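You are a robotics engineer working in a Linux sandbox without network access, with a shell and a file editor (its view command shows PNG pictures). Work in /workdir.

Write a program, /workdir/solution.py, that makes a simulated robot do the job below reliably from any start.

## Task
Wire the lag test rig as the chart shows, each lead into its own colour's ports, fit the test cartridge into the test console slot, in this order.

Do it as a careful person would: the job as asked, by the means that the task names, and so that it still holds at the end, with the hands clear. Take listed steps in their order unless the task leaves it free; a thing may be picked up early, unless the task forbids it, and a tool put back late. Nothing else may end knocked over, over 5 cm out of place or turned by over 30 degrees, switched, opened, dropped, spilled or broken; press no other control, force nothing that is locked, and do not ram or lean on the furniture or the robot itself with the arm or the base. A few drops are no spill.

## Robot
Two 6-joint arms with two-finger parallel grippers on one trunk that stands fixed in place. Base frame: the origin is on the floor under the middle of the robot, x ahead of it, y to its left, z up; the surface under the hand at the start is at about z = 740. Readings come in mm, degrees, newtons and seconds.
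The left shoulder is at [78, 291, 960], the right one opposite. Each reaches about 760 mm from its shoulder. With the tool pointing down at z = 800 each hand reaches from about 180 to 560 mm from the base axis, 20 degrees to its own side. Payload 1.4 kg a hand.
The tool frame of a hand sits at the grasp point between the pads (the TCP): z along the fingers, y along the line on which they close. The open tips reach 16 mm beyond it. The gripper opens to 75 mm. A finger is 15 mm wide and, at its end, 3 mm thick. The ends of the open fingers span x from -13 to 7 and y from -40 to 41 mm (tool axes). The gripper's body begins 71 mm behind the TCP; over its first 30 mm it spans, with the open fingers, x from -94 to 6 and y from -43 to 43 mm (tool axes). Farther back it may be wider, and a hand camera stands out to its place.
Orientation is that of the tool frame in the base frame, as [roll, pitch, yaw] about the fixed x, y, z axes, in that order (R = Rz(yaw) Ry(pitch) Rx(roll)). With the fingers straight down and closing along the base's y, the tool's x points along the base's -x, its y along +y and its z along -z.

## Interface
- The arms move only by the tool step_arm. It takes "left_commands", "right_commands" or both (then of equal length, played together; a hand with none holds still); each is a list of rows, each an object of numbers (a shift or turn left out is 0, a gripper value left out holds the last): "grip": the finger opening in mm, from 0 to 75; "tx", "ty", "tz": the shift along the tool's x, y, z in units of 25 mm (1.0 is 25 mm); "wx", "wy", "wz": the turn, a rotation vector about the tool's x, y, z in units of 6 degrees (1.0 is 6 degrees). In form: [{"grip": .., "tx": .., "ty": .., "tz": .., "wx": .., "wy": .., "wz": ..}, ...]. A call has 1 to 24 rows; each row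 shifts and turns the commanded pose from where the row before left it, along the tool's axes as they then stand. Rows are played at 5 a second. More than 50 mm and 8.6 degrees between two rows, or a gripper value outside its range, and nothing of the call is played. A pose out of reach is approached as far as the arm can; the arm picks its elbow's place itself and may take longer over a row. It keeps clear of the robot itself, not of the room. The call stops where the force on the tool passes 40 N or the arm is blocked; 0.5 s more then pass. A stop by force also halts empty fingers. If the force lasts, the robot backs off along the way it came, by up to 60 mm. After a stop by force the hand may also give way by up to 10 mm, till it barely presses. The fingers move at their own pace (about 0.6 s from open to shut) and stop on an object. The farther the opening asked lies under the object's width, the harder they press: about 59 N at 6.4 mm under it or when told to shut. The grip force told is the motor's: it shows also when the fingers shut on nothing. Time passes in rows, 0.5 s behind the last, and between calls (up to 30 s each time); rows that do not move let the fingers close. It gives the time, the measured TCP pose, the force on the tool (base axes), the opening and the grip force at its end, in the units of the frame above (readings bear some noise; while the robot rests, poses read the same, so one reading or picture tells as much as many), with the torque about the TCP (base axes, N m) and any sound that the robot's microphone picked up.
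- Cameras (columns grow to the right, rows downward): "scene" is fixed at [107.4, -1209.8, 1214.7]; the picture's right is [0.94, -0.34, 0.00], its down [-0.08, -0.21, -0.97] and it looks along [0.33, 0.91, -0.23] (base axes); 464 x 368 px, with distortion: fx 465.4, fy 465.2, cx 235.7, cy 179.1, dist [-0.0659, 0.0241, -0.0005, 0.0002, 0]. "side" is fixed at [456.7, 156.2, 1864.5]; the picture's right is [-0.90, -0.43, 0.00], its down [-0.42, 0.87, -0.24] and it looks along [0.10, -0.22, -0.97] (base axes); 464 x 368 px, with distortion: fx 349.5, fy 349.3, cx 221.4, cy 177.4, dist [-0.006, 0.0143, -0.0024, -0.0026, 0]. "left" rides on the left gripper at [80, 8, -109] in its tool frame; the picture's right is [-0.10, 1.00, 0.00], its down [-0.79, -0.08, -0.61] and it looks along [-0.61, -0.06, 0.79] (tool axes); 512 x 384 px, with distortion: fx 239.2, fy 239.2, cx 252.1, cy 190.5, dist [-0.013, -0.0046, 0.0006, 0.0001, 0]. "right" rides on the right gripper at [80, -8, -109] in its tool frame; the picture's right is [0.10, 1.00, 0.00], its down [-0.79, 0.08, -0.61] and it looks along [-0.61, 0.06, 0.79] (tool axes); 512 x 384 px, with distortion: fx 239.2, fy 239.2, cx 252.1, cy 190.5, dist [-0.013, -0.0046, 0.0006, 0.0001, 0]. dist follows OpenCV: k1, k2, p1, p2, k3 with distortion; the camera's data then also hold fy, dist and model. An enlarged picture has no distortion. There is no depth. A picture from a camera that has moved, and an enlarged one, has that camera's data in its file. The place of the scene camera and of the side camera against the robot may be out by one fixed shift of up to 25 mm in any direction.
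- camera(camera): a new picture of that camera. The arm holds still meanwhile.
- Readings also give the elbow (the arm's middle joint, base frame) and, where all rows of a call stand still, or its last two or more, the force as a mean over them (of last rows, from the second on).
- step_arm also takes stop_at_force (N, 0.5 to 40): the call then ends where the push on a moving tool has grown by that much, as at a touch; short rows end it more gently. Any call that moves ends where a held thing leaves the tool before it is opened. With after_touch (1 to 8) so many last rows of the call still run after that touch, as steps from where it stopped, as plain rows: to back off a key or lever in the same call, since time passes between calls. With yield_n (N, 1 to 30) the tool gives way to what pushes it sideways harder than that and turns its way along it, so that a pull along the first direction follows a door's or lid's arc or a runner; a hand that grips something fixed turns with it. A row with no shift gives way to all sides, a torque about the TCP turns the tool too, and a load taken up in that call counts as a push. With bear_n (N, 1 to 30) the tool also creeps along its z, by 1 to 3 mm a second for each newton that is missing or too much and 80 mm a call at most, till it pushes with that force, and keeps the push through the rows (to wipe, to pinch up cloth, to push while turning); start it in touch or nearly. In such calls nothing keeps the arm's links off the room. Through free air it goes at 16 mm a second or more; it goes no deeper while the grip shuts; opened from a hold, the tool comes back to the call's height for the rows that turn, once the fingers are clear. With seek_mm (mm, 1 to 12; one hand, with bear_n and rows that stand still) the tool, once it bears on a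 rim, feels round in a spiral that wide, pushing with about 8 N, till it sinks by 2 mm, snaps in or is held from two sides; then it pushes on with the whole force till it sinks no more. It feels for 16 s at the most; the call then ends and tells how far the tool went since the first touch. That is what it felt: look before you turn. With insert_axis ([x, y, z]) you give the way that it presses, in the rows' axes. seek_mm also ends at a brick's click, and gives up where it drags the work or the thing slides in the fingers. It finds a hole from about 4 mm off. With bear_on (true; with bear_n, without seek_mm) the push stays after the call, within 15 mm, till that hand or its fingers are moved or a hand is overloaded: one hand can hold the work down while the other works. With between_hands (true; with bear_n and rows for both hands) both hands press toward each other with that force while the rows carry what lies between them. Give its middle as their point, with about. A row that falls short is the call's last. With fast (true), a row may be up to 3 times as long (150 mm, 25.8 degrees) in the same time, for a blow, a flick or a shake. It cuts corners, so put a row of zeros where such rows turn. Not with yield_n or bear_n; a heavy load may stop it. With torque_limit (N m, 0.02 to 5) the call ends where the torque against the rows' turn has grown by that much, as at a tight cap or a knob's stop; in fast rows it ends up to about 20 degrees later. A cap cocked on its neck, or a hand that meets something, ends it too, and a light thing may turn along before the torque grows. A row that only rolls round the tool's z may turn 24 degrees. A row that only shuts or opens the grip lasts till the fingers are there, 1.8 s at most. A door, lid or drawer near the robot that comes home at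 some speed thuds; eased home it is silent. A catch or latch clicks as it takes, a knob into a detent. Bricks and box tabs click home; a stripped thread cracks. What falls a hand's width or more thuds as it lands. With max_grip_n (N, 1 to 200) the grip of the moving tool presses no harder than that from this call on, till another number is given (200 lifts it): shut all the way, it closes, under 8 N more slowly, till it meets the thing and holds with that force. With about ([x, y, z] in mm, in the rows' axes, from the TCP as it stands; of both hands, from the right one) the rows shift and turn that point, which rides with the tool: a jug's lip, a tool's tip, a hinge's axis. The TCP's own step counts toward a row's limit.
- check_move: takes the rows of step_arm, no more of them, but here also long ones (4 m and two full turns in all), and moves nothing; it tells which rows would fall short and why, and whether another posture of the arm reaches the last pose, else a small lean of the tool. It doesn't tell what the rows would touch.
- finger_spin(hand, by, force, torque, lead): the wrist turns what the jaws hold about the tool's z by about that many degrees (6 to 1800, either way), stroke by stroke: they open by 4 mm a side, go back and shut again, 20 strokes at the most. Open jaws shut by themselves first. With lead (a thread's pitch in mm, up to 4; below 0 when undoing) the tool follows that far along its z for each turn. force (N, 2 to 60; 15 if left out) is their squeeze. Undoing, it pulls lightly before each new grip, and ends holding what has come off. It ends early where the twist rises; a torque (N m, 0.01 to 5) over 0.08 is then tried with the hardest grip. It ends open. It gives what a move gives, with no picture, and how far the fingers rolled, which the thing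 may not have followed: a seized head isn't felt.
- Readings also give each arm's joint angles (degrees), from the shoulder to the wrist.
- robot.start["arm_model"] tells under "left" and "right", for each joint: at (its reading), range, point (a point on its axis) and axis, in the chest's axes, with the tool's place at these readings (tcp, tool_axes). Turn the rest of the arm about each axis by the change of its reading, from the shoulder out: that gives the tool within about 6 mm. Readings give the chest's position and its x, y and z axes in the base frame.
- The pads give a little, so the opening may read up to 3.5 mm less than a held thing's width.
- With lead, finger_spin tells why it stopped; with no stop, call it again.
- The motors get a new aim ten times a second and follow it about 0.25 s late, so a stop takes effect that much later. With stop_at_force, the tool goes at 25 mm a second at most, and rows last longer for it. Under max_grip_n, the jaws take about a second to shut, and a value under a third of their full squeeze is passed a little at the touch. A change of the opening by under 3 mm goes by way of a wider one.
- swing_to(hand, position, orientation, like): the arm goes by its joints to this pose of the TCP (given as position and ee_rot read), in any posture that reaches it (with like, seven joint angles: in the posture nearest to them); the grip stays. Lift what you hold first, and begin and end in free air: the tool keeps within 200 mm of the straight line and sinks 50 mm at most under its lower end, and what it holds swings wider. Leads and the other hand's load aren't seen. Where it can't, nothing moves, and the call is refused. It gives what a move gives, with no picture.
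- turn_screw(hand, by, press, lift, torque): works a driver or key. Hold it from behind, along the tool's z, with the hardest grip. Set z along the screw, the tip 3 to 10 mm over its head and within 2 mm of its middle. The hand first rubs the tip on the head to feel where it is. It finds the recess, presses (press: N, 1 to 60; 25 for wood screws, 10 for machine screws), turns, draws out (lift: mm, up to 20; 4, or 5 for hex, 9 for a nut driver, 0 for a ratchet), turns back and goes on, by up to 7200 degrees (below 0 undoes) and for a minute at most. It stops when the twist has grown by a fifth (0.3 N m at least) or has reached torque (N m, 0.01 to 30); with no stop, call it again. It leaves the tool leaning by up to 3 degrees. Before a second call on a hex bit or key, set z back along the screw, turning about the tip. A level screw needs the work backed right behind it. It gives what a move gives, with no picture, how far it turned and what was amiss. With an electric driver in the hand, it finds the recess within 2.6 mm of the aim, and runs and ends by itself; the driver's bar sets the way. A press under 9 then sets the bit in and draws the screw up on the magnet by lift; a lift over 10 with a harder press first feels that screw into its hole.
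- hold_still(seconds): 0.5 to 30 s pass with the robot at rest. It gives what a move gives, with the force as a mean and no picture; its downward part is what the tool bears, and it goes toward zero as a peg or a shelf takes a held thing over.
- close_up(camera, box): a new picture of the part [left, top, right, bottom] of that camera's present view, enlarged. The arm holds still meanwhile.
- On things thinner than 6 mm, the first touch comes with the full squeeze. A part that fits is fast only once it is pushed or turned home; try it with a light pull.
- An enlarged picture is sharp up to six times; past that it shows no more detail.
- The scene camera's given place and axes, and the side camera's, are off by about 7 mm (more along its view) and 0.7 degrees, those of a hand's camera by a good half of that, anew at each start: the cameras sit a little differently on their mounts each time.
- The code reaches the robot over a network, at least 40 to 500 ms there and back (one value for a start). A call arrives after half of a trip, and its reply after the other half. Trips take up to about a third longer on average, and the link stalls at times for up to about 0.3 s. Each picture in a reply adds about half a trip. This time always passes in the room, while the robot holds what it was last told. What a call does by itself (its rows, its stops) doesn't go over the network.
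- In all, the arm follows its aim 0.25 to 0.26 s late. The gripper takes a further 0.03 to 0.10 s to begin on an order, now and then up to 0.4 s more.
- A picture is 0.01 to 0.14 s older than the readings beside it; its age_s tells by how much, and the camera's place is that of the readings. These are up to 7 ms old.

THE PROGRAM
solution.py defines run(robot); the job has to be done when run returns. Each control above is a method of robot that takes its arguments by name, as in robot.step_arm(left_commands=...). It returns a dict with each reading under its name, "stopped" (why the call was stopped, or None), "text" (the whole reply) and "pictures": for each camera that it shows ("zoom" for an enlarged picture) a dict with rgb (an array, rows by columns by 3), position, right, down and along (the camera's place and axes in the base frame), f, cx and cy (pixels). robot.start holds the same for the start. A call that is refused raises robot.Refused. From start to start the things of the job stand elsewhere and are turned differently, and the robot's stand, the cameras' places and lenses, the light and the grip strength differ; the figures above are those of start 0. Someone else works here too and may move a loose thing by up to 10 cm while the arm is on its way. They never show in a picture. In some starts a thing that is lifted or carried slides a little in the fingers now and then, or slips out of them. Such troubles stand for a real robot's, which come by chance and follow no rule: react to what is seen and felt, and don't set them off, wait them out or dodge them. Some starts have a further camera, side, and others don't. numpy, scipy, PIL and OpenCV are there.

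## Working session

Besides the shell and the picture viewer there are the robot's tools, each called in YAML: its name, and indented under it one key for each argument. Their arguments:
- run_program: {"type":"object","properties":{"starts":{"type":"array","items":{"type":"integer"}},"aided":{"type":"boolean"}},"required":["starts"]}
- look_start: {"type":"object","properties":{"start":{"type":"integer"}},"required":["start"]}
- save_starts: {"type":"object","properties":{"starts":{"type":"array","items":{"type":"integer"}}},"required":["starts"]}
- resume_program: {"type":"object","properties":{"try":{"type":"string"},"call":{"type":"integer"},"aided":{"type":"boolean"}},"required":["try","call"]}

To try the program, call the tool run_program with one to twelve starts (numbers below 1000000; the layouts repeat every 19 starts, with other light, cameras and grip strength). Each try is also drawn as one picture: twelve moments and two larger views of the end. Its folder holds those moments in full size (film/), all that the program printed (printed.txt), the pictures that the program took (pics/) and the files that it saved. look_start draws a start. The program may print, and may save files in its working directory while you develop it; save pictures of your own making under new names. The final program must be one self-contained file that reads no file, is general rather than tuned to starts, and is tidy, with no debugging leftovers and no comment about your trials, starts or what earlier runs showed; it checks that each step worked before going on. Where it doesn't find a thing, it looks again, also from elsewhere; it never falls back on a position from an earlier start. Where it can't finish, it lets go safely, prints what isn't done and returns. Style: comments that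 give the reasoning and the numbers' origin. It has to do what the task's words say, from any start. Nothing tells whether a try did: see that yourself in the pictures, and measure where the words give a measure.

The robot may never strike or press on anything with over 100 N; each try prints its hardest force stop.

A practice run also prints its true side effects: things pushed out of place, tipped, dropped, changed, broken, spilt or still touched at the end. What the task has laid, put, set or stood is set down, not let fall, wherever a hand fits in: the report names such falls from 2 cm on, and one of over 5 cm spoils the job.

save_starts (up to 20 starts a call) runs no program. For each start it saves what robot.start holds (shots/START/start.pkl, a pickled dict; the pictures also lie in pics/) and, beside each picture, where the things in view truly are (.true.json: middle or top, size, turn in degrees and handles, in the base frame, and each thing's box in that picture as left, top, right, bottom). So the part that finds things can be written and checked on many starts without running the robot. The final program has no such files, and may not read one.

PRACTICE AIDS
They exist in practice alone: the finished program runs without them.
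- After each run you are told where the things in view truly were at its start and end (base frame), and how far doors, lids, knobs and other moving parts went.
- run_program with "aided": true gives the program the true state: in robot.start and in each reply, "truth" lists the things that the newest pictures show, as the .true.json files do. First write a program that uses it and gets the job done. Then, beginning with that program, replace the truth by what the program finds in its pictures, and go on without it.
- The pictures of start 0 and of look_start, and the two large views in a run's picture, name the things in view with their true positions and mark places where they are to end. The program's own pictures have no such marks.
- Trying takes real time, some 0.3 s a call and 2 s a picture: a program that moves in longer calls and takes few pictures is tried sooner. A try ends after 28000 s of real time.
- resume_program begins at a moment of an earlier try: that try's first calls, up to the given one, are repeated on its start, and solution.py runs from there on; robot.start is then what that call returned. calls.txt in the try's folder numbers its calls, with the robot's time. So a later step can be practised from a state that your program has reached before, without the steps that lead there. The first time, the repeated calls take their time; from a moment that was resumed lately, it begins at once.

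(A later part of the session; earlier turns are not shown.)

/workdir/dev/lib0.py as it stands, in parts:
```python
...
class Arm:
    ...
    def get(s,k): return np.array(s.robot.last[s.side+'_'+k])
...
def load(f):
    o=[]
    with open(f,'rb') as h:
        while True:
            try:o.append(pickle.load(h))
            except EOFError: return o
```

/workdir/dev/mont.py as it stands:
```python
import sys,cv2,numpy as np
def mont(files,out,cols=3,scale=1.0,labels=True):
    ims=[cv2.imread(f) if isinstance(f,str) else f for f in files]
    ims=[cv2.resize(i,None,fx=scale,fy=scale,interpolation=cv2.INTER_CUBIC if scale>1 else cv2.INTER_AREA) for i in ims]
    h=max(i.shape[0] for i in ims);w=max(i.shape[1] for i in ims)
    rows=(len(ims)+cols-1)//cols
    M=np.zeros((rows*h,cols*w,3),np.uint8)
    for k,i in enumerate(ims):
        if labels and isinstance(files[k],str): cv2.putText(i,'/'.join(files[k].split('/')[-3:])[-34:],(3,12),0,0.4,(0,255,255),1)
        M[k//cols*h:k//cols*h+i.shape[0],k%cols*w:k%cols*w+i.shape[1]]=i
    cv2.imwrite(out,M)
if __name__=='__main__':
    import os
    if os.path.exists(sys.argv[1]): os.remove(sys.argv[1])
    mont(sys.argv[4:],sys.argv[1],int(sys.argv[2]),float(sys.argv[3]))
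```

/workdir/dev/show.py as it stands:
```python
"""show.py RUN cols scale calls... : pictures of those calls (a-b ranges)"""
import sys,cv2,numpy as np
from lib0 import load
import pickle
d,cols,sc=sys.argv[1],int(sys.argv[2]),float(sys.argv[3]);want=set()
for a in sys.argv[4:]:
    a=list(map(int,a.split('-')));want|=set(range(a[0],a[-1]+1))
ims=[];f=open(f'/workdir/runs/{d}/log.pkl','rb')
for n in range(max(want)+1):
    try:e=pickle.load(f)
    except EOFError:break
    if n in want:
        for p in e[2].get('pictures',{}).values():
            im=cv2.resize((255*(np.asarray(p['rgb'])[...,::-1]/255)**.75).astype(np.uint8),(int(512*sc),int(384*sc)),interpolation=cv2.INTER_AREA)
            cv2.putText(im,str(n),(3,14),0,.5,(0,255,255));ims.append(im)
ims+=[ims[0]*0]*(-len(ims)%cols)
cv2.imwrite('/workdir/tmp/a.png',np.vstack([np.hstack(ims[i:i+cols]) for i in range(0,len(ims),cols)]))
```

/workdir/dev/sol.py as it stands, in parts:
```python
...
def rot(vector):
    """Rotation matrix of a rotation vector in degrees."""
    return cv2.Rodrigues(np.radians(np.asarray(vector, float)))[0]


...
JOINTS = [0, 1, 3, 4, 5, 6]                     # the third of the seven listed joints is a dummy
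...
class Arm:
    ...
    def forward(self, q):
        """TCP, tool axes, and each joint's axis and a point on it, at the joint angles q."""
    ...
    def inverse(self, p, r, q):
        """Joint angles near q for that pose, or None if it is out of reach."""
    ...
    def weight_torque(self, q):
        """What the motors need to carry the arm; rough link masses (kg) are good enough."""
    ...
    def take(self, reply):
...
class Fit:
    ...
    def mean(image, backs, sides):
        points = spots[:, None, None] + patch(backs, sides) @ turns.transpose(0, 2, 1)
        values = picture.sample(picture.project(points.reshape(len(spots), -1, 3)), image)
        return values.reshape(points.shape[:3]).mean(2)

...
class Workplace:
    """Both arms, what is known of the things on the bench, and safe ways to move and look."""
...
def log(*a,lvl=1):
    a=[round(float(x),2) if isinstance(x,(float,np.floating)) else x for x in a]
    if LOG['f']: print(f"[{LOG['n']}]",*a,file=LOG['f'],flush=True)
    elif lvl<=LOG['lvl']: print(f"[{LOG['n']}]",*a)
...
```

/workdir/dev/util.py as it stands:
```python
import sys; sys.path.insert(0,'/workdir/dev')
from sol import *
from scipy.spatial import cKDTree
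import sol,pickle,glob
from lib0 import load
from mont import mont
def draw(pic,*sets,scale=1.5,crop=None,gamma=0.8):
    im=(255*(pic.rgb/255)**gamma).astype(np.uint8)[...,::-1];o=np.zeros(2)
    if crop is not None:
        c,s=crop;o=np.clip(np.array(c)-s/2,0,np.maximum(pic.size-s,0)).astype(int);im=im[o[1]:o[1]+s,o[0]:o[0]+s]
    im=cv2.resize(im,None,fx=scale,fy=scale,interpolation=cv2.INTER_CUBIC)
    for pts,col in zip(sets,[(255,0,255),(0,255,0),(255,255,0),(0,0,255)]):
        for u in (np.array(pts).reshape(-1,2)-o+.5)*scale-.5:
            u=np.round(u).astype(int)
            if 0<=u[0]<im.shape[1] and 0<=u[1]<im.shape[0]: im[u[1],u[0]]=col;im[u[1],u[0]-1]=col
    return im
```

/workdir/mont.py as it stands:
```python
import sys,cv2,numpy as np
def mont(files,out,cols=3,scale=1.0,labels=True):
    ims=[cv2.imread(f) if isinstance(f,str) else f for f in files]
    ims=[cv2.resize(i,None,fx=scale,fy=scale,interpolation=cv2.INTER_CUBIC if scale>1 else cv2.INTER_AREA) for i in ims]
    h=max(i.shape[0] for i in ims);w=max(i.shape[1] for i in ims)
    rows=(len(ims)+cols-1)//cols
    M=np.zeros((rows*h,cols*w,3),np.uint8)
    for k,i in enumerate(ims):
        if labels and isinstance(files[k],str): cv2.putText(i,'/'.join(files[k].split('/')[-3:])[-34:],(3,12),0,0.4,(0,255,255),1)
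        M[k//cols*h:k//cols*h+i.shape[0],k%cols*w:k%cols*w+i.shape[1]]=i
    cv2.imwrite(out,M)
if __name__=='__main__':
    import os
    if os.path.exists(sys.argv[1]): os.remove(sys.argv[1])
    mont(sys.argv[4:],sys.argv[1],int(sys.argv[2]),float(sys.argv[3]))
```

run_program:
  starts: [0,3,9,15]

```text
start 0: the program ran to its end; ended at 1371 s after 838 calls; force stops 0; side effects: none; picture: runs/014_start0/film.png
truly, at the start (base frame, mm): yellow lead middle [377.0, 153.0, 743.0]; yellow plug middle [491.0, 167.0, 746.0], turned -95.0 degrees; yellow plug middle [487.0, 121.0, 746.0], turned -95.0 degrees; white lead middle [371.0, 224.0, 743.0]; white plug middle [483.0, 251.0, 746.0], turned -88.0 degrees; white plug middle [484.0, 205.0, 746.0], turned -88.0 degrees; green lead middle [341.0, -64.0, 743.0]; green plug middle [452.0, -37.0, 746.0], turned -88.0 degrees; green plug middle [453.0, -83.0, 746.0], turned -88.0 degrees; blue lead middle [329.0, 40.0, 743.0]; blue plug middle [443.0, 50.0, 746.0], turned -96.0 degrees; blue plug middle [437.0, 5.0, 746.0], turned -96.0 degrees; red lead middle [289.0, -178.0, 743.0]; red plug middle [397.0, -139.0, 746.0], turned -82.0 degrees; red plug middle [403.0, -185.0, 746.0], turned -82.0 degrees; black lead middle [360.0, -364.0, 743.0]
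truly, at the end (base frame, mm): yellow lead middle [441.0, 209.0, 757.0]; yellow plug middle [548.0, 288.0, 770.0], turned -89.0 degrees; yellow plug middle [548.0, 153.0, 770.0], turned -90.0 degrees; white lead middle [440.0, 192.0, 756.0]; white plug middle [547.0, 252.0, 769.0], turned -89.0 degrees; white plug middle [547.0, 119.0, 770.0], turned -91.0 degrees; green lead middle [452.0, -17.0, 753.0]; green plug middle [548.0, 69.0, 770.0], turned -89.0 degrees; green plug middle [547.0, -69.0, 770.0], turned -89.0 degrees; blue lead middle [423.0, -47.0, 752.0]; blue plug middle [489.0, 62.0, 746.0], turned -59.0 degrees; blue plug middle [547.0, -103.0, 770.0], turned -91.0 degrees; red lead middle [441.0, -58.0, 755.0]; red plug middle [548.0, 1.0, 770.0], turned -90.0 degrees; red plug middle [548.0, -137.0, 769.0], turned -91.0 degrees; black lead middle [462.0, -269.0, 762.0]
black lead: right arm: stopped in row 6 (right hand): the arm was blocked; the commanded pose is now the measured one
black lead: the black plug no longer shows where it lay
black lead: the black plug no longer shows where it lay
black lead: the black plug no longer shows where it lay
black lead: the black plug no longer shows where it lay
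black lead: the black plug no longer shows where it lay
black lead: the black plug no longer shows where it lay
blue lead: the pin does not find its hole
blue lead: the pin does not find its hole
blue lead: the pin does not find its hole
blue lead: the pin does not find its hole
blue lead: the pin does not find its hole
blue lead: the pin does not find its hole
purple lead: the plug does not show between the fingers
wired 12

start 3: the program ran to its end; ended at 1052 s after 694 calls; force stops 0; side effects: none; picture: runs/014_start3/film.png
truly, at the start (base frame, mm): yellow lead middle [322.0, 145.0, 743.0]; yellow plug middle [418.0, 207.0, 746.0], turned -69.0 degrees; yellow plug middle [435.0, 164.0, 746.0], turned -69.0 degrees; white lead middle [349.0, 359.0, 743.0]; white plug middle [455.0, 316.0, 746.0], turned -124.0 degrees; white plug middle [429.0, 278.0, 746.0], turned -124.0 degrees; green lead middle [350.0, -4.0, 744.0]; green plug middle [461.0, 12.0, 746.0], turned -89.0 degrees; green plug middle [463.0, -32.0, 746.0], turned -94.0 degrees; blue lead middle [398.0, 37.0, 743.0]; blue plug middle [496.0, 97.0, 746.0], turned -70.0 degrees; blue plug middle [511.0, 52.0, 746.0], turned -71.0 degrees; red lead middle [391.0, -86.0, 743.0]; red plug middle [503.0, -64.0, 746.0], turned -91.0 degrees; red plug middle [502.0, -110.0, 746.0], turned -91.0 degrees; black lead middle [386.0, -292.0, 743.0]
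truly, at the end (base frame, mm): yellow lead middle [470.0, 263.0, 768.0]; yellow plug middle [548.0, 338.0, 770.0], turned -89.0 degrees; yellow plug middle [548.0, 203.0, 770.0], turned -89.0 degrees; white lead middle [442.0, 245.0, 756.0]; white plug middle [548.0, 302.0, 770.0], turned -90.0 degrees; white plug middle [547.0, 169.0, 770.0], turned -91.0 degrees; green lead middle [441.0, 49.0, 755.0]; green plug middle [548.0, 119.0, 770.0], turned -90.0 degrees; green plug middle [548.0, -19.0, 770.0], turned -90.0 degrees; blue lead middle [471.0, 35.0, 758.0]; blue plug middle [548.0, 85.0, 770.0], turned -90.0 degrees; blue plug middle [547.0, -53.0, 770.0], turned -91.0 degrees; red lead middle [441.0, -20.0, 755.0]; red plug middle [548.0, 51.0, 770.0], turned -89.0 degrees; red plug middle [548.0, -87.0, 770.0], turned -90.0 degrees; black lead middle [444.0, -219.0, 760.0]
red lead: the fingers shut beside the red plug
red lead: the pin does not find its hole
black lead: the plug is in its port but does not snap
black lead: the black plug no longer shows where it lay
black lead: the black plug no longer shows where it lay
black lead: the black plug no longer shows where it lay
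black lead: the fingers shut beside the black plug
black lead: neither hand gets at the black plug
black lead: no loose black plug is to be seen
purple lead: the plug is in its port but does not snap
purple lead: the plug does not show between the fingers
purple lead: the purple plug no longer shows where it lay
purple lead: the purple plug no longer shows where it lay
purple lead: the purple plug no longer shows where it lay
purple lead: the purple plug no longer shows where it lay
purple lead: the purple plug no longer shows where it lay
purple lead: the purple plug no longer shows where it lay
white lead: the pin does not find its hole
wired 11

start 9: the program ran to its end; ended at 1276 s after 674 calls; force stops 1, the hardest at 40 N; side effects: none; picture: runs/014_start9/film.png
truly, at the start (base frame, mm): yellow lead middle [347.0, 239.0, 743.0]; yellow plug middle [456.0, 204.0, 746.0], turned -120.0 degrees; yellow plug middle [433.0, 164.0, 746.0], turned -120.0 degrees; white lead middle [395.0, 294.0, 743.0]; white plug middle [509.0, 299.0, 746.0], turned -99.0 degrees; white plug middle [502.0, 253.0, 746.0], turned -99.0 degrees; green lead middle [325.0, -26.0, 744.0]; green plug middle [429.0, 28.0, 746.0], turned -71.0 degrees; green plug middle [435.0, -15.0, 746.0], turned -75.0 degrees; blue lead middle [393.0, 135.0, 743.0]; blue plug middle [507.0, 136.0, 746.0], turned -101.0 degrees; blue plug middle [498.0, 91.0, 746.0], turned -101.0 degrees; red lead middle [388.0, -63.0, 743.0]; red plug middle [503.0, -59.0, 746.0], turned -95.0 degrees; red plug middle [495.0, -104.0, 746.0], turned -101.0 degrees; black lead middle [302.0, -328.0, 743.0]
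truly, at the end (base frame, mm): yellow lead middle [441.0, 260.0, 756.0]; yellow plug middle [548.0, 338.0, 770.0], turned -90.0 degrees; yellow plug middle [548.0, 203.0, 770.0], turned -90.0 degrees; white lead middle [441.0, 246.0, 755.0]; white plug middle [548.0, 302.0, 770.0], turned -90.0 degrees; white plug middle [548.0, 169.0, 770.0], turned -90.0 degrees; green lead middle [457.0, 9.0, 754.0]; green plug middle [547.0, -19.0, 770.0], turned -90.0 degrees; green plug middle [517.0, 68.0, 746.0], turned -52.0 degrees; blue lead middle [441.0, 18.0, 754.0]; blue plug middle [547.0, 85.0, 770.0], turned -91.0 degrees; blue plug middle [548.0, -53.0, 770.0], turned -91.0 degrees; red lead middle [467.0, 37.0, 760.0]; red plug middle [502.0, 156.0, 746.0], turned -29.0 degrees; red plug middle [547.0, -86.0, 770.0], turned -92.0 degrees; black lead middle [439.0, -209.0, 756.0]
black lead: the pin does not find its hole
blue lead: the pin does not find its hole
white lead: left arm: stopped in row 11 (left hand): the force on the tool passed its limit at 40 N (the readings are from after the stop); the commanded pose is now the measured one
white lead: the white plug no longer shows where it lay
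white lead: the white plug no longer shows where it lay
green lead: the pin does not find its hole
green lead: the fingers shut beside the green plug
green lead: the green plug no longer shows where it lay
green lead: the green plug no longer shows where it lay
wired 13

start 15: the program ran to its end; ended at 828 s after 492 calls; force stops 1, the hardest at 40 N; side effects: none; picture: runs/014_start15/film.png
truly, at the start (base frame, mm): yellow lead middle [364.0, 214.0, 743.0]; yellow plug middle [473.0, 250.0, 746.0], turned -83.0 degrees; yellow plug middle [478.0, 204.0, 746.0], turned -83.0 degrees; white lead middle [385.0, 340.0, 743.0]; white plug middle [498.0, 355.0, 746.0], turned -94.0 degrees; white plug middle [495.0, 309.0, 746.0], turned -94.0 degrees; green lead middle [315.0, 45.0, 744.0]; green plug middle [421.0, 89.0, 746.0], turned -85.0 degrees; green plug middle [431.0, 33.0, 746.0], turned -80.0 degrees; blue lead middle [373.0, 145.0, 743.0]; blue plug middle [484.0, 172.0, 746.0], turned -88.0 degrees; blue plug middle [485.0, 126.0, 746.0], turned -88.0 degrees; red lead middle [395.0, 79.0, 743.0]; red plug middle [511.0, 79.0, 746.0], turned -104.0 degrees; red plug middle [498.0, 35.0, 746.0], turned -97.0 degrees; black lead middle [242.0, -293.0, 742.0]
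truly, at the end (base frame, mm): yellow lead middle [441.0, 309.0, 757.0]; yellow plug middle [548.0, 388.0, 770.0], turned -90.0 degrees; yellow plug middle [548.0, 253.0, 770.0], turned -90.0 degrees; white lead middle [441.0, 293.0, 756.0]; white plug middle [548.0, 352.0, 770.0], turned -91.0 degrees; white plug middle [548.0, 219.0, 770.0], turned -91.0 degrees; green lead middle [442.0, 87.0, 757.0]; green plug middle [548.0, 169.0, 770.0], turned -90.0 degrees; green plug middle [547.0, 31.0, 770.0], turned -90.0 degrees; blue lead middle [440.0, 70.0, 757.0]; blue plug middle [547.0, 135.0, 770.0], turned -90.0 degrees; blue plug middle [548.0, -3.0, 770.0], turned -90.0 degrees; red lead middle [442.0, 51.0, 756.0]; red plug middle [548.0, 101.0, 770.0], turned -90.0 degrees; red plug middle [543.0, -37.0, 770.0], turned -91.0 degrees; black lead middle [439.0, -154.0, 756.0]
red lead: the red plug no longer shows where it lay
red lead: the plug is in its port but does not snap
red lead: no loose red plug is to be seen
red lead: the red plug no longer shows where it lay
red lead: the red plug no longer shows where it lay
red lead: right arm: stopped in row 16 (right hand): the force on the tool passed its limit at 40 N (the readings are from after the stop); the commanded pose is now the measured one
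wired 13
```

View /workdir/runs/014_start0/film.png

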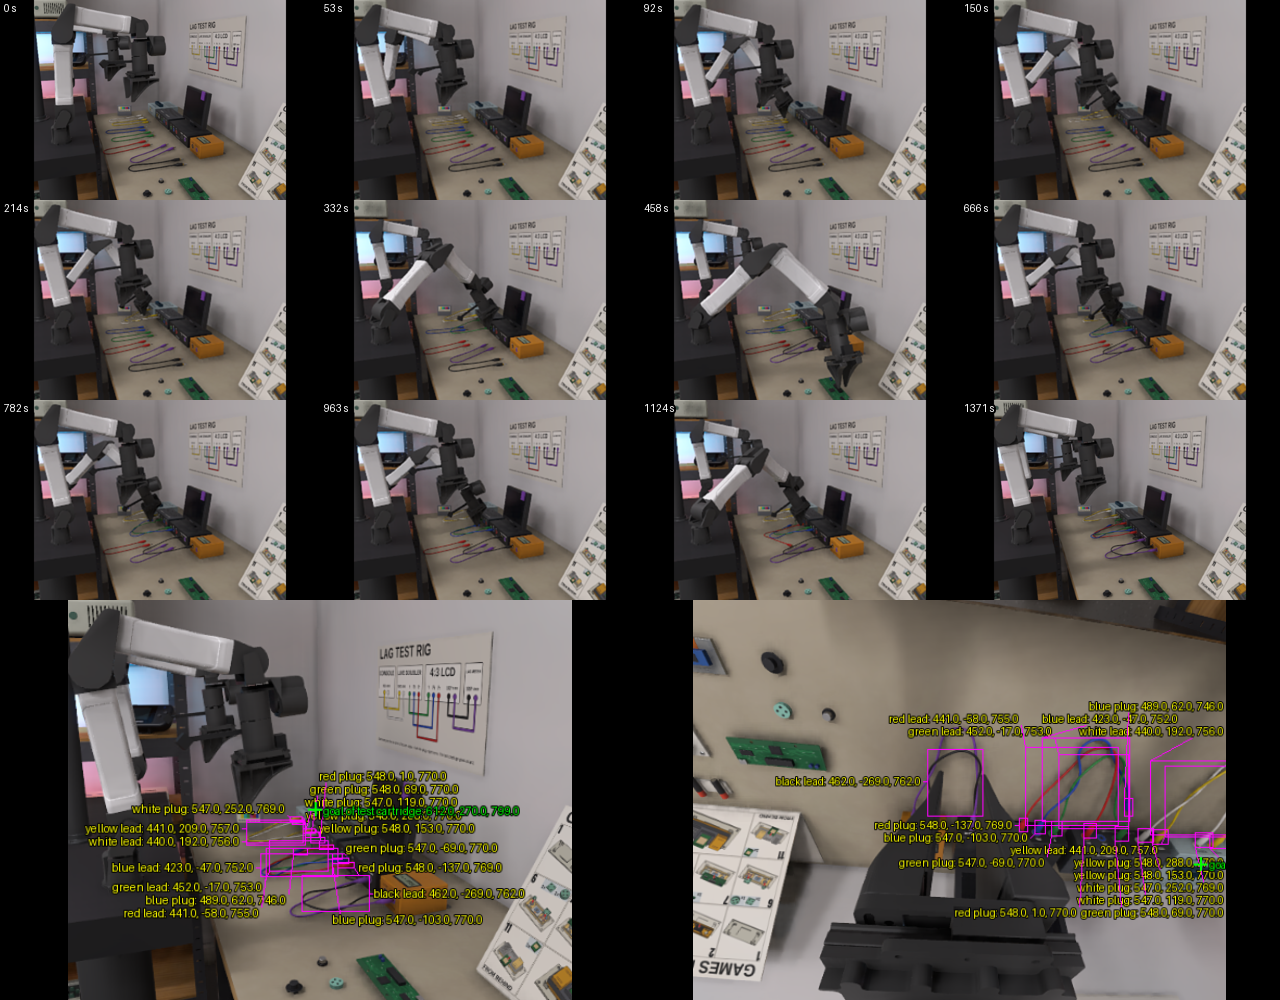

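```bash
cd /workdir; grep -E "ORDER|PLUG|hover|closed|MISS|lay anew|FAILED|STOP|resync|SOUND|cartridge|END" runs/014_start0/log.txt | cut -c1-150 | head -150
```

```text
[44] cartridge [-159.67   19.96   -0.1 ] -20.15 0.88 0.98
[44] ORDER ('yellow', 'white', 'green', 'black', 'blue', 'red', 'purple') {'yellow': 2, 'white': 2, 'green': 2, 'blue': 2, 'red': 2, 'black': 2, 'purp
[46] PLUG yellow 0 left [ -74.07 -120.69    5.82] -4.52 cost 0.0 True 20 [ 0.    0.   -0.02]
[48] hover [-1.84 -0.12 -0.94] -0.03 0.91
[54] closed 9.9
[67] SOUND heard snap
[72] PLUG yellow 2 left [ -74.66 -161.59    6.11] -38.74 cost 0.04 True 20 [ 0.    0.   -0.31]
[74] hover [-1.05 -0.05 -1.1 ] -0.44 0.92
[78] closed 9.9
[91] SOUND heard snap
[96] PLUG white 3 left [-80.5  -82.87   5.98] 2.08 cost 0.0 True 20 [ 0.    0.   -0.18]
[98] hover [-0.82 -0.09 -0.2 ] -0.23 0.91
[101] closed 9.9
[114] SOUND heard snap
[119] PLUG white 1 left [-54.21 -25.05   5.83] 18.48 cost 0.0 True 20 [ 0.    0.   -0.03]
[121] hover [-0.79  0.02 -0.12] -0.24 0.9
[125] closed 9.9
[136] SOUND heard snap
[142] PLUG green 4 left [-113.87 -325.69    5.56] 1.9 cost 0.0 True 20 [0.   0.   0.24]
[145] hover [0.88 0.74 0.12] -0.17 0.94
[149] closed 9.9
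[162] SOUND heard snap
[168] PLUG green 7 right [-103.96 -370.53    5.61] -44.36 cost 0.02 True 20 [0.   0.   0.19]
[170] hover [-1.34  0.22 -0.63] -0.36 0.91
[175] closed 9.9
[188] SOUND heard snap
[193] PLUG black 10 right [ -91.58 -643.05    5.64] -3.37 cost 0.02 True 20 [0.   0.   0.16]
[195] hover [-0.22 -0.88 -0.28] -0.79 0.75
[199] closed 9.9
[209] SOUND heard snap
[214] PLUG black 12 right [ -91.82 -677.99    5.76] -51.13 cost 0.03 True 20 [0.   0.   0.04]
[216] hover [-0.04  0.08 -1.38] -0.4 0.81
[219] closed 9.9
[233] SOUND heard snap
[233] STOP t: 410.1
[233] FAILED black right arm: stopped in row 6 (right hand): the arm was blocked; the commanded pose is now the measured one
[238] resync [-0.17  0.01  0.17 -1.11 -0.06  0.21]
[240] PLUG black 12 right [  -3.82 -592.14    6.08] 0.57 cost 1.17 False 20 [-27.     0.    -0.28]
[242] hover [ 0.61 -1.92  0.2 ] -9.09 0.29
[242] FAILED black the black plug no longer shows where it lay
[259] PLUG black 12 right [-103.67 -867.28    5.73] -89.71 cost 1.28 True 20 [2.   2.   0.07]
[261] hover [-0.64 -2.37  1.03] -7.77 0.33
[261] FAILED black the black plug no longer shows where it lay
[266] PLUG black 12 right [-102.66 -861.33    5.97] -88.42 cost 1.52 True 20 [-0.    2.   -0.17]
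[268] hover [ 2.13 -3.72  2.54] -8.28 0.29
[268] FAILED black the black plug no longer shows where it lay
[273] PLUG black 12 right [-103.81 -865.65    5.98] -88.66 cost 1.5 True 20 [ 0.    2.   -0.18]
[275] hover [ 0.44 -1.67  1.37] -7.99 0.31
[275] FAILED black the black plug no longer shows where it lay
[280] PLUG black 12 right [-103.9  -865.06    6.04] -89.05 cost 1.59 True 20 [ 2.    2.   -0.24]
[282] hover [ 0.69 -1.63  1.52] -7.58 0.26
[282] FAILED black the black plug no longer shows where it lay
[287] PLUG black 12 right [-103.62 -863.72    6.03] -89.15 cost 1.45 True 20 [ 2.    2.   -0.23]
[289] hover [ 1.54 -2.22  2.09] -7.95 0.32
[289] FAILED black the black plug no longer shows where it lay
[294] PLUG blue 8 right [-126.85 -283.61    5.49] -6.28 cost 0.0 True 20 [0.   0.   0.31]
[296] hover [-0.68  1.17 -0.01] -0.11 0.94
[299] closed 9.9
[312] SOUND heard snap
[317] PLUG blue 5 left [-100.96 -226.31    5.51] 39.36 cost 0.0 True 20 [0.   0.   0.29]
[320] hover [-3.23  1.16  0.56] -0.6 0.94
[323] closed 9.9
[337] MISS [-0.88 -0.88 -6.92] [-0.   -0.91 -7.33]
[350] MISS [ 0.39  0.84 -4.86] [-0.    0.87 -4.78]
[354] MISS [-0.16 -5.47 -5.41] [-0.   -5.45 -5.53]
[367] MISS [ 0.21 -0.74 -6.86] [-0.   -0.71 -6.83]
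[369] FAILED blue the pin does not find its hole
[375] PLUG blue 5 left [ -55.6  -227.04    5.87] 27.64 cost 0.0 True 20 [ 0.    0.   -0.07]
[377] hover [-0.41  0.02 -0.36] -1.12 0.93
[382] closed 9.9
[396] MISS [-17.12  13.66 -17.21] [ -0.    13.03 -25.43]
[409] MISS [-16.06  13.78 -19.56] [ -0.    13.2  -27.26]
[422] MISS [-15.2   14.65 -18.86] [ -0.    14.26 -26.07]
[424] FAILED blue the pin does not find its hole
[430] PLUG blue 5 left [ -41.45 -221.98    5.89] 26.49 cost 0.68 True 28 [ 0.    0.   -0.09]
[432] hover [-1.16 -0.23 -0.9 ] -0.04 0.79
[438] closed 9.9
[440] lay anew [ -73.37 -191.89    5.8 ] 0.0 0.47
[445] PLUG blue 5 left [ -58.04 -197.38    5.5 ] 33.98 cost 0.0 True 20 [0.  0.  0.3]
[447] hover [-1.59 -0.68 -0.4 ] -0.53 0.87
[453] closed 9.9
[467] MISS [-21.95  20.64 -16.55] [ -0.    20.38 -27.32]
[480] MISS [-22.46  18.85 -21.71] [ -0.    18.64 -32.66]
[493] MISS [-15.04  12.14 -17.99] [ -0.    11.77 -24.92]
[495] FAILED blue the pin does not find its hole
[501] PLUG blue 5 left [ -66.12 -225.13    5.73] 31.2 cost 0.0 True 20 [0.   0.   0.07]
[503] hover [-1.32 -0.53 -0.59] -0.06 0.89
[509] closed 9.9
[523] MISS [ -0.06  -1.45 -10.47] [ -0.    -1.45 -10.59]
[536] MISS [-0.46 -1.95 -9.01] [-0.   -1.96 -9.29]
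[549] MISS [ -0.28  -1.49 -11.65] [ -0.    -1.5  -11.85]
[551] FAILED blue the pin does not find its hole
[557] PLUG blue 5 left [ -80.91 -204.67    5.58] 43.66 cost 0.0 True 20 [0.   0.   0.22]
[559] hover [-2.   -0.26 -0.16] -0.34 0.89
[565] closed 9.9
[579] MISS [ -0.45   2.77 -13.11] [ -0.     2.76 -13.39]
[592] MISS [ -0.6   -0.2  -12.77] [ -0.    -0.26 -13.1 ]
[605] MISS [ 0.06 -0.36 -9.24] [-0.   -0.36 -9.29]
[607] FAILED blue the pin does not find its hole
[613] PLUG blue 5 left [ -77.   -211.8     5.65] 40.02 cost 0.0 True 20 [0.   0.   0.15]
[615] hover [-0.87 -0.09 -0.07] -0.56 0.9
[621] closed 9.9
[635] MISS [ -0.52  -0.16 -11.79] [ -0.    -0.18 -12.09]
[648] MISS [ -1.22   2.15 -11.44] [  0.    2.1 -12. ]
[661] MISS [-0.61  0.03 -8.26] [-0.    0.01 -8.57]
[663] FAILED blue the pin does not find its hole
[670] PLUG red 6 right [-169.11 -428.49    5.41] 7.61 cost 0.0 True 20 [0.   0.   0.39]
[672] hover [-0.17  1.23  0.71] 0.94 0.9
[678] closed 9.9
[692] MISS [-0.64 -2.8  -1.79] [-0.   -2.75 -2.1 ]
[699] SOUND heard snap
[704] PLUG red 9 right [-148.54 -474.9     5.85] -62.19 cost 0.06 True 20 [ 0.    0.   -0.05]
[706] hover [-0.1   0.01  0.3 ] -0.36 0.91
[710] closed 9.9
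[724] SOUND heard snap
[729] PLUG purple 13 right [ -76.92 -544.67    5.66] 19.79 cost 0.0 True 20 [0.   0.   0.14]
[731] hover [-0.72 -0.63 -0.19] 0.38 0.86
[734] closed 9.9
[746] SOUND heard snap
[751] PLUG purple 11 right [ -82.28 -492.74    5.73] 26.16 cost 0.0 True 20 [0.   0.   0.07]
[753] hover [-0.72  0.41 -0.17] 0.36 0.69
[755] closed 9.9
[769] MISS [-1.85  6.58 -1.13] [-0.    6.75 -1.89]
[782] MISS [-1.17  4.08 -1.46] [-0.    4.17 -1.96]
[786] FAILED purple the plug does not show between the fingers
[792] PLUG purple 11 right [ -65.33 -509.31    5.48] 11.87 cost 0.0 True 20 [0.   0.   0.32]
[794] hover [-0.74 -0.03  0.12] -0.16 0.87
[796] closed 9.9
[810] MISS [-1.22 -1.11 -3.07] [-0.   -1.   -3.63]
[814] MISS [-1.54  1.41 -3.32] [-0.    1.57 -4.  ]
[818] MISS [-0.74 -0.5  -0.37] [-0.   -0.42 -0.71]
[825] SOUND heard snap
[838] END real 2416.78 cpu 38.74
```

```bash
cd /workdir/dev && python3 show.py 014_start0 4 0.6 317 320 325 328 337 350 375 377 384 387 396 501 511 523 549 834
```

```text
(no output)
```

View /workdir/tmp/a.png

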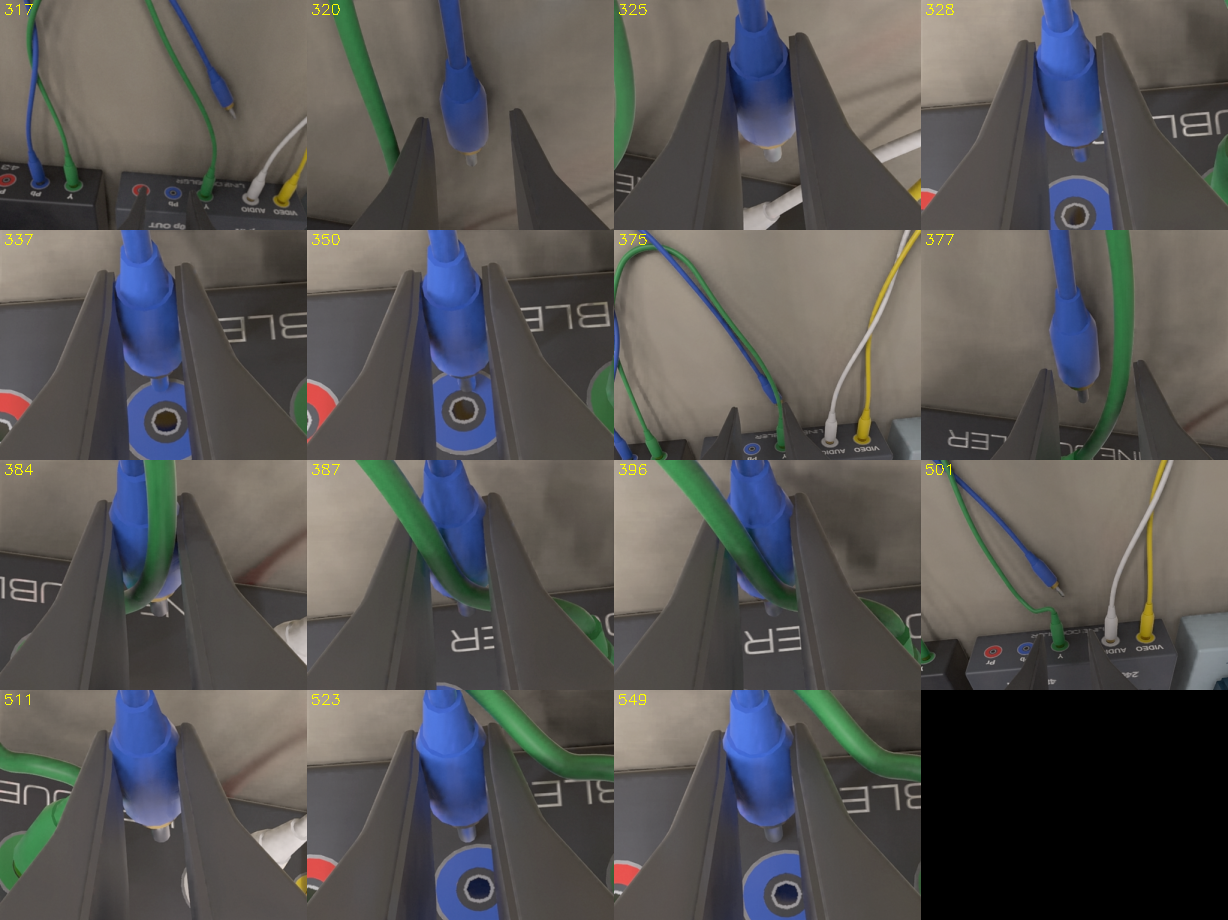

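```bash
cd /workdir && awk -F'[][]' '$2>=323 && $2<=354' runs/014_start0/log.txt | cut -c1-170; echo; awk -F'[][]' '$2>=149 && $2<=163' runs/014_start0/log.txt | cut -c1-170
```

```text
[323] closed 9.9
[325] hold [ 3.66  0.03 -0.17 -0.68 -0.53] 0.85 0.91
[328] hold [ 3.71  0.   -0.26 -0.41 -0.4 ] 0.8 0.77
[328]   ring 5 [0.61 0.26] 0.13
[328]   ring ok
[328]   settle [2.23 3.87 3.28] [0. 0. 0.]
[329]    nudge [ 0.    0.   -0.76  0.    1.28 -0.23] [ 0.05 -0.06  0.03 -0.05  1.02 -0.28]
[329]   settle [1.15 1.64 2.2 ] [-0.73  0.5  -0.05]
[330]    nudge [ 0.    0.   -0.54 -0.2   0.56  0.  ] [ 0.15 -0.05  0.07 -0.31  0.42  0.1 ]
[330]   settle [-0.05 -0.32  1.59] [-0.89  0.93 -0.35]
[331]    nudge [ 0.   -0.   -0.49  0.    0.    0.72] [-0.03 -0.08  0.8  -0.21 -0.02  0.61]
[331]   settle [-0.12 -0.31  3.89] [-0.92  0.46 -0.82]
[332]    nudge [ 0.    0.   -1.25  0.   -0.2  -0.7 ] [ 0.16  0.06 -0.81 -0.1  -0.19 -0.7 ]
[332]   settle [0.07 0.34 1.69] [-0.68  1.13 -0.24]
[333]    nudge [ 0.    0.   -0.53  0.26  0.   -0.5 ] [-0.01 -0.05  0.63  0.01  0.   -0.3 ]
[333]   settle [0.13 0.21 3.36] [-1.13  0.63  0.02]
[335] feel [ 0.42 -0.78 -5.38]
[337] hold [ 3.36  0.05 -0.07 -0.24 -0.51] 0.81 0.87
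[337]   ring 5 [-1.25  0.17] 0.15
[337]   ring ok
[337] MISS [-0.88 -0.88 -6.92] [-0.   -0.91 -7.33]
[341] hold [ 3.65 -0.01 -0.25 -0.43 -0.51] 0.79 0.86
[341]   ring 5 [0.82 0.26] 0.15
[341]   ring ok
[341]   settle [0.61 1.24 1.58] [0. 0. 0.]
[342]    nudge [ 0.    0.   -0.4   0.    0.39  0.  ] [ 0.04 -0.14  0.15 -0.14  0.26  0.13]
[342]   settle [0.75 1.33 1.3 ] [-0.    0.11 -0.03]
[343]    nudge [ 0.   -0.   -0.   -0.57  0.48 -0.2 ] [ 0.09 -0.01  0.59 -0.81  0.5  -0.1 ]
[343]   settle [-0.35  0.2   2.5 ] [-0.28  0.54 -0.2 ]
[344]    nudge [ 0.    0.   -0.82  0.75  0.    0.  ] [ 0.03  0.   -0.27  0.92 -0.01 -0.  ]
[344]   settle [0.24 0.19 2.14] [-0.63 -0.02 -0.17]
[345]    nudge [ 0.   -0.   -0.63 -0.2   0.   -0.4 ] [-0.01 -0.09  0.8  -0.6   0.   -0.6 ]
[345]   settle [-0.04  0.2   4.26] [-0.99 -0.16  0.34]
[346]    nudge [ 0.    0.   -1.34  0.39  0.    0.32] [-0.05  0.07 -0.73  0.28 -0.08  0.1 ]
[346]   settle [-0.18 -0.18  2.2 ] [-0.73  0.17  0.27]
[348] feel [ 0.16  1.32 -3.26]
[350] hold [ 3.68  0.04 -0.26 -0.21 -0.28] 0.83 0.87
[350]   ring 5 [1.24 0.54] 0.21
[350]   ring ok
[350] MISS [ 0.39  0.84 -4.86] [-0.    0.87 -4.78]
[352] feel [ 0.13 -5.37 -3.72]
[354] hold [ 3.8   0.03 -0.3  -0.27 -0.33] 0.81 0.83
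[354]   ring 5 [0.85 0.04] 0.18
[354]   ring ok
[354] MISS [-0.16 -5.47 -5.41] [-0.   -5.45 -5.53]

[149] closed 9.9
[151] hold [ 0.23  0.07 -0.15  0.1   0.24] 0.93 0.92
[154] hold [ 0.17  0.04 -0.11 -0.    0.08] 0.93 0.92
[154]   ring 4 [0.59 0.24] 0.2
[154]   ring ok
[154]   settle [1.81 2.55 0.74] [0. 0. 0.]
[155]    nudge [ 0.   -0.    0.   -0.77  0.9  -0.2 ] [ 0.03 -0.14  0.06 -1.08  0.64 -0.07]
[155]   settle [ 0.85  1.71 -0.28] [ 0.14  1.16 -0.09]
[156]    nudge [0.   0.   0.   0.43 0.56 0.  ] [ 0.03 -0.02  0.03  0.34  0.59  0.01]
[156]   settle [ 0.38  0.14 -0.62] [-0.47  1.15 -0.31]
[158] feel [4.85 0.29 1.26]
[159] push 8 [7.93 0.29 0.89] 
[160] push 11 [9.58 0.13 1.06] 
[161] push 13 [11.2   0.31  1.16] 
[162] SOUND heard snap
[162] push 15 [14.86  0.22  1.49] snap
```

```bash
cd /workdir/dev && cat lib0.py | head -30; cat > lead.py <<'E'
"""lead.py RUN a b : commanded-measured joint angles"""
from util import *
class R: pass
d,a0,b0=sys.argv[1],int(sys.argv[2]),int(sys.argv[3]);every=int(sys.argv[4]) if len(sys.argv)>4 else 1
f=open(f'/workdir/runs/{d}/log.pkl','rb');r=R();r.start=pickle.load(f)[2];j=Workplace(r)
for n in range(1,b0+1):
    name,k,rep,_=pickle.load(f)
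    if name=='step_arm':
        for a in j.rig.arms:
            rows=k.get(a.side+'_commands')
            if rows:
                p,A=a.command
                for w in rows:
                    p=p+A@[25*w.get(x,0) for x in('tx','ty','tz')];A=A@rot([6*w.get(x,0) for x in('wx','wy','wz')])
                a.command=(p,A);q0=np.array(rep[a.side+'_joint angles'])[JOINTS];q=a.inverse(p,A,q0)
                if rep['stopped'] or q is None: q=q0;a.command=a.forward(q)[:2]
                a.q_command=q;a.take(rep)
                if n>=a0 and n%every==0: print(n,a.side[0],len(rows),'t %.0f'%rep['t'],a.q.round(1),(a.q_command-a.q).round(1),a.force,a.gap,rep['stopped'] or '')
E
python3 lead.py 014_start0 313 336; python3 lead.py 014_start0 148 160
```

```text
import numpy as np, time, pickle
from scipy.spatial.transform import Rotation as Ro
np.set_printoptions(precision=2,suppress=True,linewidth=200)
def rpy(a): return Ro.from_euler('xyz',a,degrees=True).as_matrix()
def to_rpy(R): return Ro.from_matrix(R).as_euler('xyz',degrees=True)
def rv(v): return Ro.from_rotvec(v,degrees=True).as_matrix()
def to_rv(R): return Ro.from_matrix(R).as_rotvec(degrees=True)
DOWN=np.diag([-1.,1,-1])
def tool(pitch,yaw=0,roll=0): return rv([0,0,yaw])@rv([roll,0,0])@rv([0,-pitch,0])@DOWN
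class Rec:
    def __init__(s,robot):
        s.r=robot; s.start=robot.start; s.Refused=robot.Refused; s.f=open('log.pkl','wb'); s.last=robot.start; s.tag=None
        pickle.dump(('start',{},robot.start,None),s.f)
    def __getattr__(s,n):
        def f(**k):
            r=getattr(s.r,n)(**k)
            if 'left_position' in r: s.last=r
            pickle.dump((n,k,r,s.tag),s.f); s.f.flush()
            return r
        return f
class Arm:
    def __init__(s,robot,side):
        s.robot=robot; s.side=side; s.p,s.R=s.read()
    def get(s,k): return np.array(s.robot.last[s.side+'_'+k])
    def read(s): return s.get('position'),rpy(s.get('ee_rot'))
    def rows(s,p,R,step=25,turn=6,n=1):
        dw=to_rv(s.R.T@R); dp=np.array(p,float)-s.p
        n=int(max(n,np.ceil(np.linalg.norm(dp)/step),np.ceil(np.linalg.norm(dw)/turn)))
        rows=[]
        for i in range(n):
313 r 8 t 564 [ 23.6  47.9  86.2  16.7 100.2  23.4] [ 0.1 -0.1  0.2  0.2 -0.1  0.2] [2.1 1.7 1.2] 9.9 
314 r 2 t 565 [ 23.5  47.9  86.2  16.7 100.1  23.4] [ 0.1 -0.1  0.2  0.1  0.   0.2] [2.1 1.7 0.3] 22.1 
315 r 6 t 567 [ 24.6  36.7  87.1  26.1 100.7  23.9] [ 0.6 -1.1 -0.8  1.3  0.6  0.9] [ 1.1 -0.1 -3.6] 22.1 
316 r 10 t 570 [37.8 59.4 34.7 76.6 96.4 39.7] [ 0.1  1.7 -1.4  0.5 -0.3 -0.1] [-3.4 -3.3  0.7] 22.1 
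318 r 14 t 574 [  1.1  -5.8 107.9  73.   89.3   2.5] [ 0.6 -0.5  0.3  0.9 -0.5  1.1] [4.6 0.5 3.3] 22.1 
319 l 16 t 578 [ 35.7  50.1  82.8  41.2 115.1  71.4] [-0.2  0.6 -0.3  0.5  0.1 -0.7] [ 0.9 -0.4  1.7] 19.8 
321 l 2 t 580 [ 35.6  49.1  83.   41.1 116.5  71.4] [ 0.1  0.2 -0.1 -0.   0.  -0.1] [ 2.2 -2.9  0.9] 19.8 
322 l 7 t 582 [ 35.4  50.8  84.2  38.7 115.   70.4] [-0.4  1.6 -0.4 -0.4 -0.5 -0.4] [-2.2  0.2  4.7] 19.8 
323 l 2 t 583 [ 35.4  50.8  84.2  38.9 115.   70.1] [-0.4  1.7 -0.4 -0.6 -0.5 -0.1] [-1.  -0.5  6. ] 9.9 
324 l 7 t 586 [ 35.6  47.   82.9  44.7 115.1  70.1] [ 0.1 -1.8 -1.9  0.7  0.2  0.3] [ 1.4  0.  -3.5] 9.9 
326 l 10 t 589 [ 33.3  48.3  81.   27.7 102.9  27.1] [-0.6  1.7 -2.5  0.2  0.1  0.7] [-6.7  2.8  2. ] 9.9 
327 l 8 t 591 [ 31.7  53.7  75.8  27.8 102.7  26.8] [-0.7  1.4 -2.1  0.3 -0.2 -0.5] [-9.4  4.9  1.1] 9.9 
329 l 2 t 593 [ 31.7  53.6  75.8  27.7 103.7  26.5] [-0.1  0.1 -0.8  0.1  0.3  0.1] [-1.  -0.1  0.3] 9.9 
330 l 2 t 594 [ 31.9  53.6  75.9  27.4 104.1  26.6] [-0.1  0.1 -0.6  0.1  0.1 -0.1] [ 3.5 -2.9  0. ] 9.9 
331 l 2 t 595 [ 31.8  53.5  76.7  27.2 104.1  27.2] [ 0.   0.1 -1.3  0.2  0.   0.1] [ 4.6 -3.6 -1.1] 9.9 
332 l 2 t 596 [ 32.   53.6  75.9  27.1 103.9  26.5] [-0.2 -0.1 -0.4  0.1 -0.   0. ] [ 4.9 -3.8  0.3] 9.9 
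333 l 2 t 597 [ 32.   53.5  76.5  27.1 103.9  26.2] [ 0.   0.1 -1.2  0.2 -0.  -0.2] [ 5.9 -2.9 -0.2] 9.9 
334 l 4 t 599 [ 32.   53.5  77.3  22.8 103.8  26.3] [ 0.  -0.  -0.8 -1.4  0.1 -0.1] [ 3.5 -3.1  0.8] 9.9 
335 l 8 t 601 [ 31.6  53.7  77.2  22.6 103.7  26.3] [-0.8  0.4 -1.9 -5.1  2.3 -0. ] [-4.8  1.3  1. ] 9.9 
336 l 3 t 603 [ 31.8  53.6  77.6  22.3 103.6  26.4] [-0.3  0.1 -0.4 -1.9  0.1 -0.1] [ 1.9 -1.8  0.8] 9.9 
148 l 7 t 258 [ 43.8  54.4  77.8  28.2 107.4  39.7] [ 0.3  1.6 -1.4 -0.2  0.8  0.6] [-5.8  7.2  2.5] 19.8 
149 l 2 t 259 [ 43.9  54.5  77.8  28.2 107.5  39.7] [ 0.3  1.5 -1.4 -0.2  0.7  0.6] [-5.9  8.3  2.8] 9.9 
150 l 7 t 261 [ 43.6  51.2  75.8  33.6 107.5  39.6] [-0.  -1.9 -1.1  0.9 -0.2 -0.1] [ 0.5 -0.1 -4. ] 9.9 
152 l 9 t 264 [ 28.9  46.1  85.6  25.3 101.   23.6] [-0.1 -1.9  0.1 -0.2 -0.2  0. ] [ 6.3 -3.8 -1.5] 9.9 
153 l 7 t 266 [ 27.9  50.6  80.9  25.  100.7  22.8] [-0.4  1.6 -1.7 -0.5 -0.5 -0.5] [-8.8  3.1  1.9] 9.9 
155 l 2 t 268 [ 27.9  50.5  81.   23.9 101.3  22.7] [-0.   0.1 -0.1  0.3  0.3 -0.1] [ 2.  -1.1  0.3] 9.9 
156 l 2 t 269 [ 27.9  50.5  81.   24.3 101.9  22.7] [-0.   0.  -0.   0.1 -0.  -0. ] [ 3.9 -3.6  0.3] 9.9 
157 l 4 t 271 [ 27.9  50.6  81.   22.2 101.8  22.8] [ 0.  -0.1  0.1 -2.   0.1 -0.1] [-0.4 -0.1 -0.1] 9.9 
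158 l 8 t 273 [ 27.6  50.9  80.9  21.3 101.8  22.8] [-0.7  0.3 -1.9 -4.6  2.  -0. ] [-8.   2.4  0.7] 9.9 
159 l 6 t 275 [ 27.3  51.1  80.6  20.5 101.8  22.8] [-1.5  0.8 -3.9 -8.6  3.4 -0.2] [-16.7   3.1   0.6] 9.9 
160 l 6 t 277 [ 27.2  51.3  80.3  20.3 101.8  22.9] [ -2.1   0.5  -4.5 -12.8   4.6  -0.3] [-21.6   5.    1.3] 9.9 
```

```bash
cd /workdir/dev && cat > lag.py <<'E'
from util import *
class R: pass
out={}
for d in sys.argv[1:]:
    f=open(f'/workdir/runs/{d}/log.pkl','rb');r=R();r.start=pickle.load(f)[2];j=Workplace(r);rec=[];n=0
    while 1:
        try:name,k,rep,_=pickle.load(f)
        except EOFError:break
        n+=1
        if name=='step_arm':
            for a in j.rig.arms:
                rows=k.get(a.side+'_commands')
                if rows:
                    p,A=a.command;qs=[a.q_command];q0=a.q.copy()
                    for w in rows:
                        p=p+A@[25*w.get(x,0) for x in('tx','ty','tz')];A=A@rot([6*w.get(x,0) for x in('wx','wy','wz')])
                        q=a.inverse(p,A,qs[-1]);qs.append(qs[-1] if q is None else q)
                    a.command=(p,A);a.q_command=qs[-1];a.take(rep)
                    if rep['stopped']: a.in_step=False;a.q_command=a.q;a.command=a.forward(a.q)[:2]
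                    rec.append(dict(n=n,side=a.side,q0=q0,q=a.q.copy(),cmd=np.array(qs),ok=a.in_step,g=a.weight_torque(a.q),gap=a.gap,z=a.forward(a.q)[0][2],F=a.force,T=np.array(rep[a.side+'_wrist_torque']),t=rep['t']))
    pickle.dump(rec,open(f'/workdir/tmp/lag_{d}.pkl','wb'))
E
time python3 lag.py 014_start0 014_start3 014_start9 014_start15
cat > lag2.py <<'E'
from util import *
for d in sys.argv[1:]:
    rec=pickle.load(open(f'/workdir/tmp/lag_{d}.pkl','rb'))
    for side in('left','right'):
        s=''
        for jn in range(6):
            D=[]
            for e in rec:
                if e['side']!=side or not e['ok'] or len(e['cmd'])<7 or e['gap']<12 or e['z']<762: continue
                c=e['cmd'][:,jn];k=len(c)-1
                while k>0 and abs(e['cmd'][k]-e['cmd'][k-1]).max()<1e-3:k-=1
                if k<4: continue
                dd=np.diff(c[k-3:k])
                if abs(dd).min()>0.25 and dd[0]*dd[1]>0: D.append((np.sign(dd[0]),e['g'][jn],c[-1]-e['q'][jn],abs(dd[-1])))
            D=np.array(D)
            s+=' | '+' '.join('%5.2f±%.2f'%(D[D[:,0]==g,2].mean(),D[D[:,0]==g,2].std()) for g in(-1,1))
        print(d[4:],side[0],s)
E
python3 lag2.py 014_start0 014_start3 014_start9 014_start15 2>/dev/null
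```

```text
start0 l  | -0.13±0.26  0.32±0.23 | -1.25±0.39  1.29±0.71 | -1.98±1.37 -0.30±0.98 |  0.81±0.58  0.40±0.74 | -0.31±0.27  0.44±0.07 |  0.13±0.53  0.46±0.41
start0 r  | -0.12±0.17  0.20±0.18 | -1.19±0.60  0.88±0.46 | -0.72±0.72  0.72±0.33 |  0.70±0.18  0.02±0.62 | -0.81±0.10  0.61±0.18 |  0.07±0.37 -0.02±0.34
start3 l  | -0.20±0.21  0.27±0.25 | -1.21±0.45  1.34±0.53 | -0.97±0.71  0.42±0.40 |  0.33±0.59  0.13±0.71 | -0.63±0.23  0.55±0.22 | -0.00±0.43  0.28±0.41
start3 r  | -0.03±0.16  0.19±0.21 | -1.10±0.48  1.48±0.30 | -1.11±0.63  0.54±0.39 | -0.00±0.60  0.18±0.51 | -0.68±0.25  0.55±0.03 |  0.13±0.38  0.17±0.25
start9 l  | -0.13±0.19  0.21±0.21 | -1.32±0.85  1.07±0.31 | -0.89±0.75  0.99±0.61 | -0.40±0.72  0.17±1.82 | -0.72±0.15  0.61±0.08 |  0.05±0.38  0.35±0.37
start9 r  |  0.05±0.32  0.41±0.24 | -1.25±0.36  1.00±0.42 | -0.31±1.03  0.71±0.78 |  0.55±0.62 -0.27±0.71 | -0.50±0.21  0.51±0.17 |  0.41±0.52  0.52±0.47
start15 l  |  0.01±0.30  0.37±0.18 | -1.32±0.61  1.19±0.77 | -1.20±1.75  0.58±0.58 |  0.30±0.75  0.37±1.12 | -0.61±0.28  0.51±0.16 |  0.40±0.42  0.35±0.44
start15 r  | -0.30±0.17  0.27±0.22 | -1.02±0.59  1.51±0.80 | -0.98±0.52  0.53±0.37 | -0.02±0.96  0.03±0.64 | -0.46±0.27  0.62±0.16 |  0.12±0.40  0.10±0.29
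real	0m8.979s
user	0m9.025s
sys	0m0.132s
```

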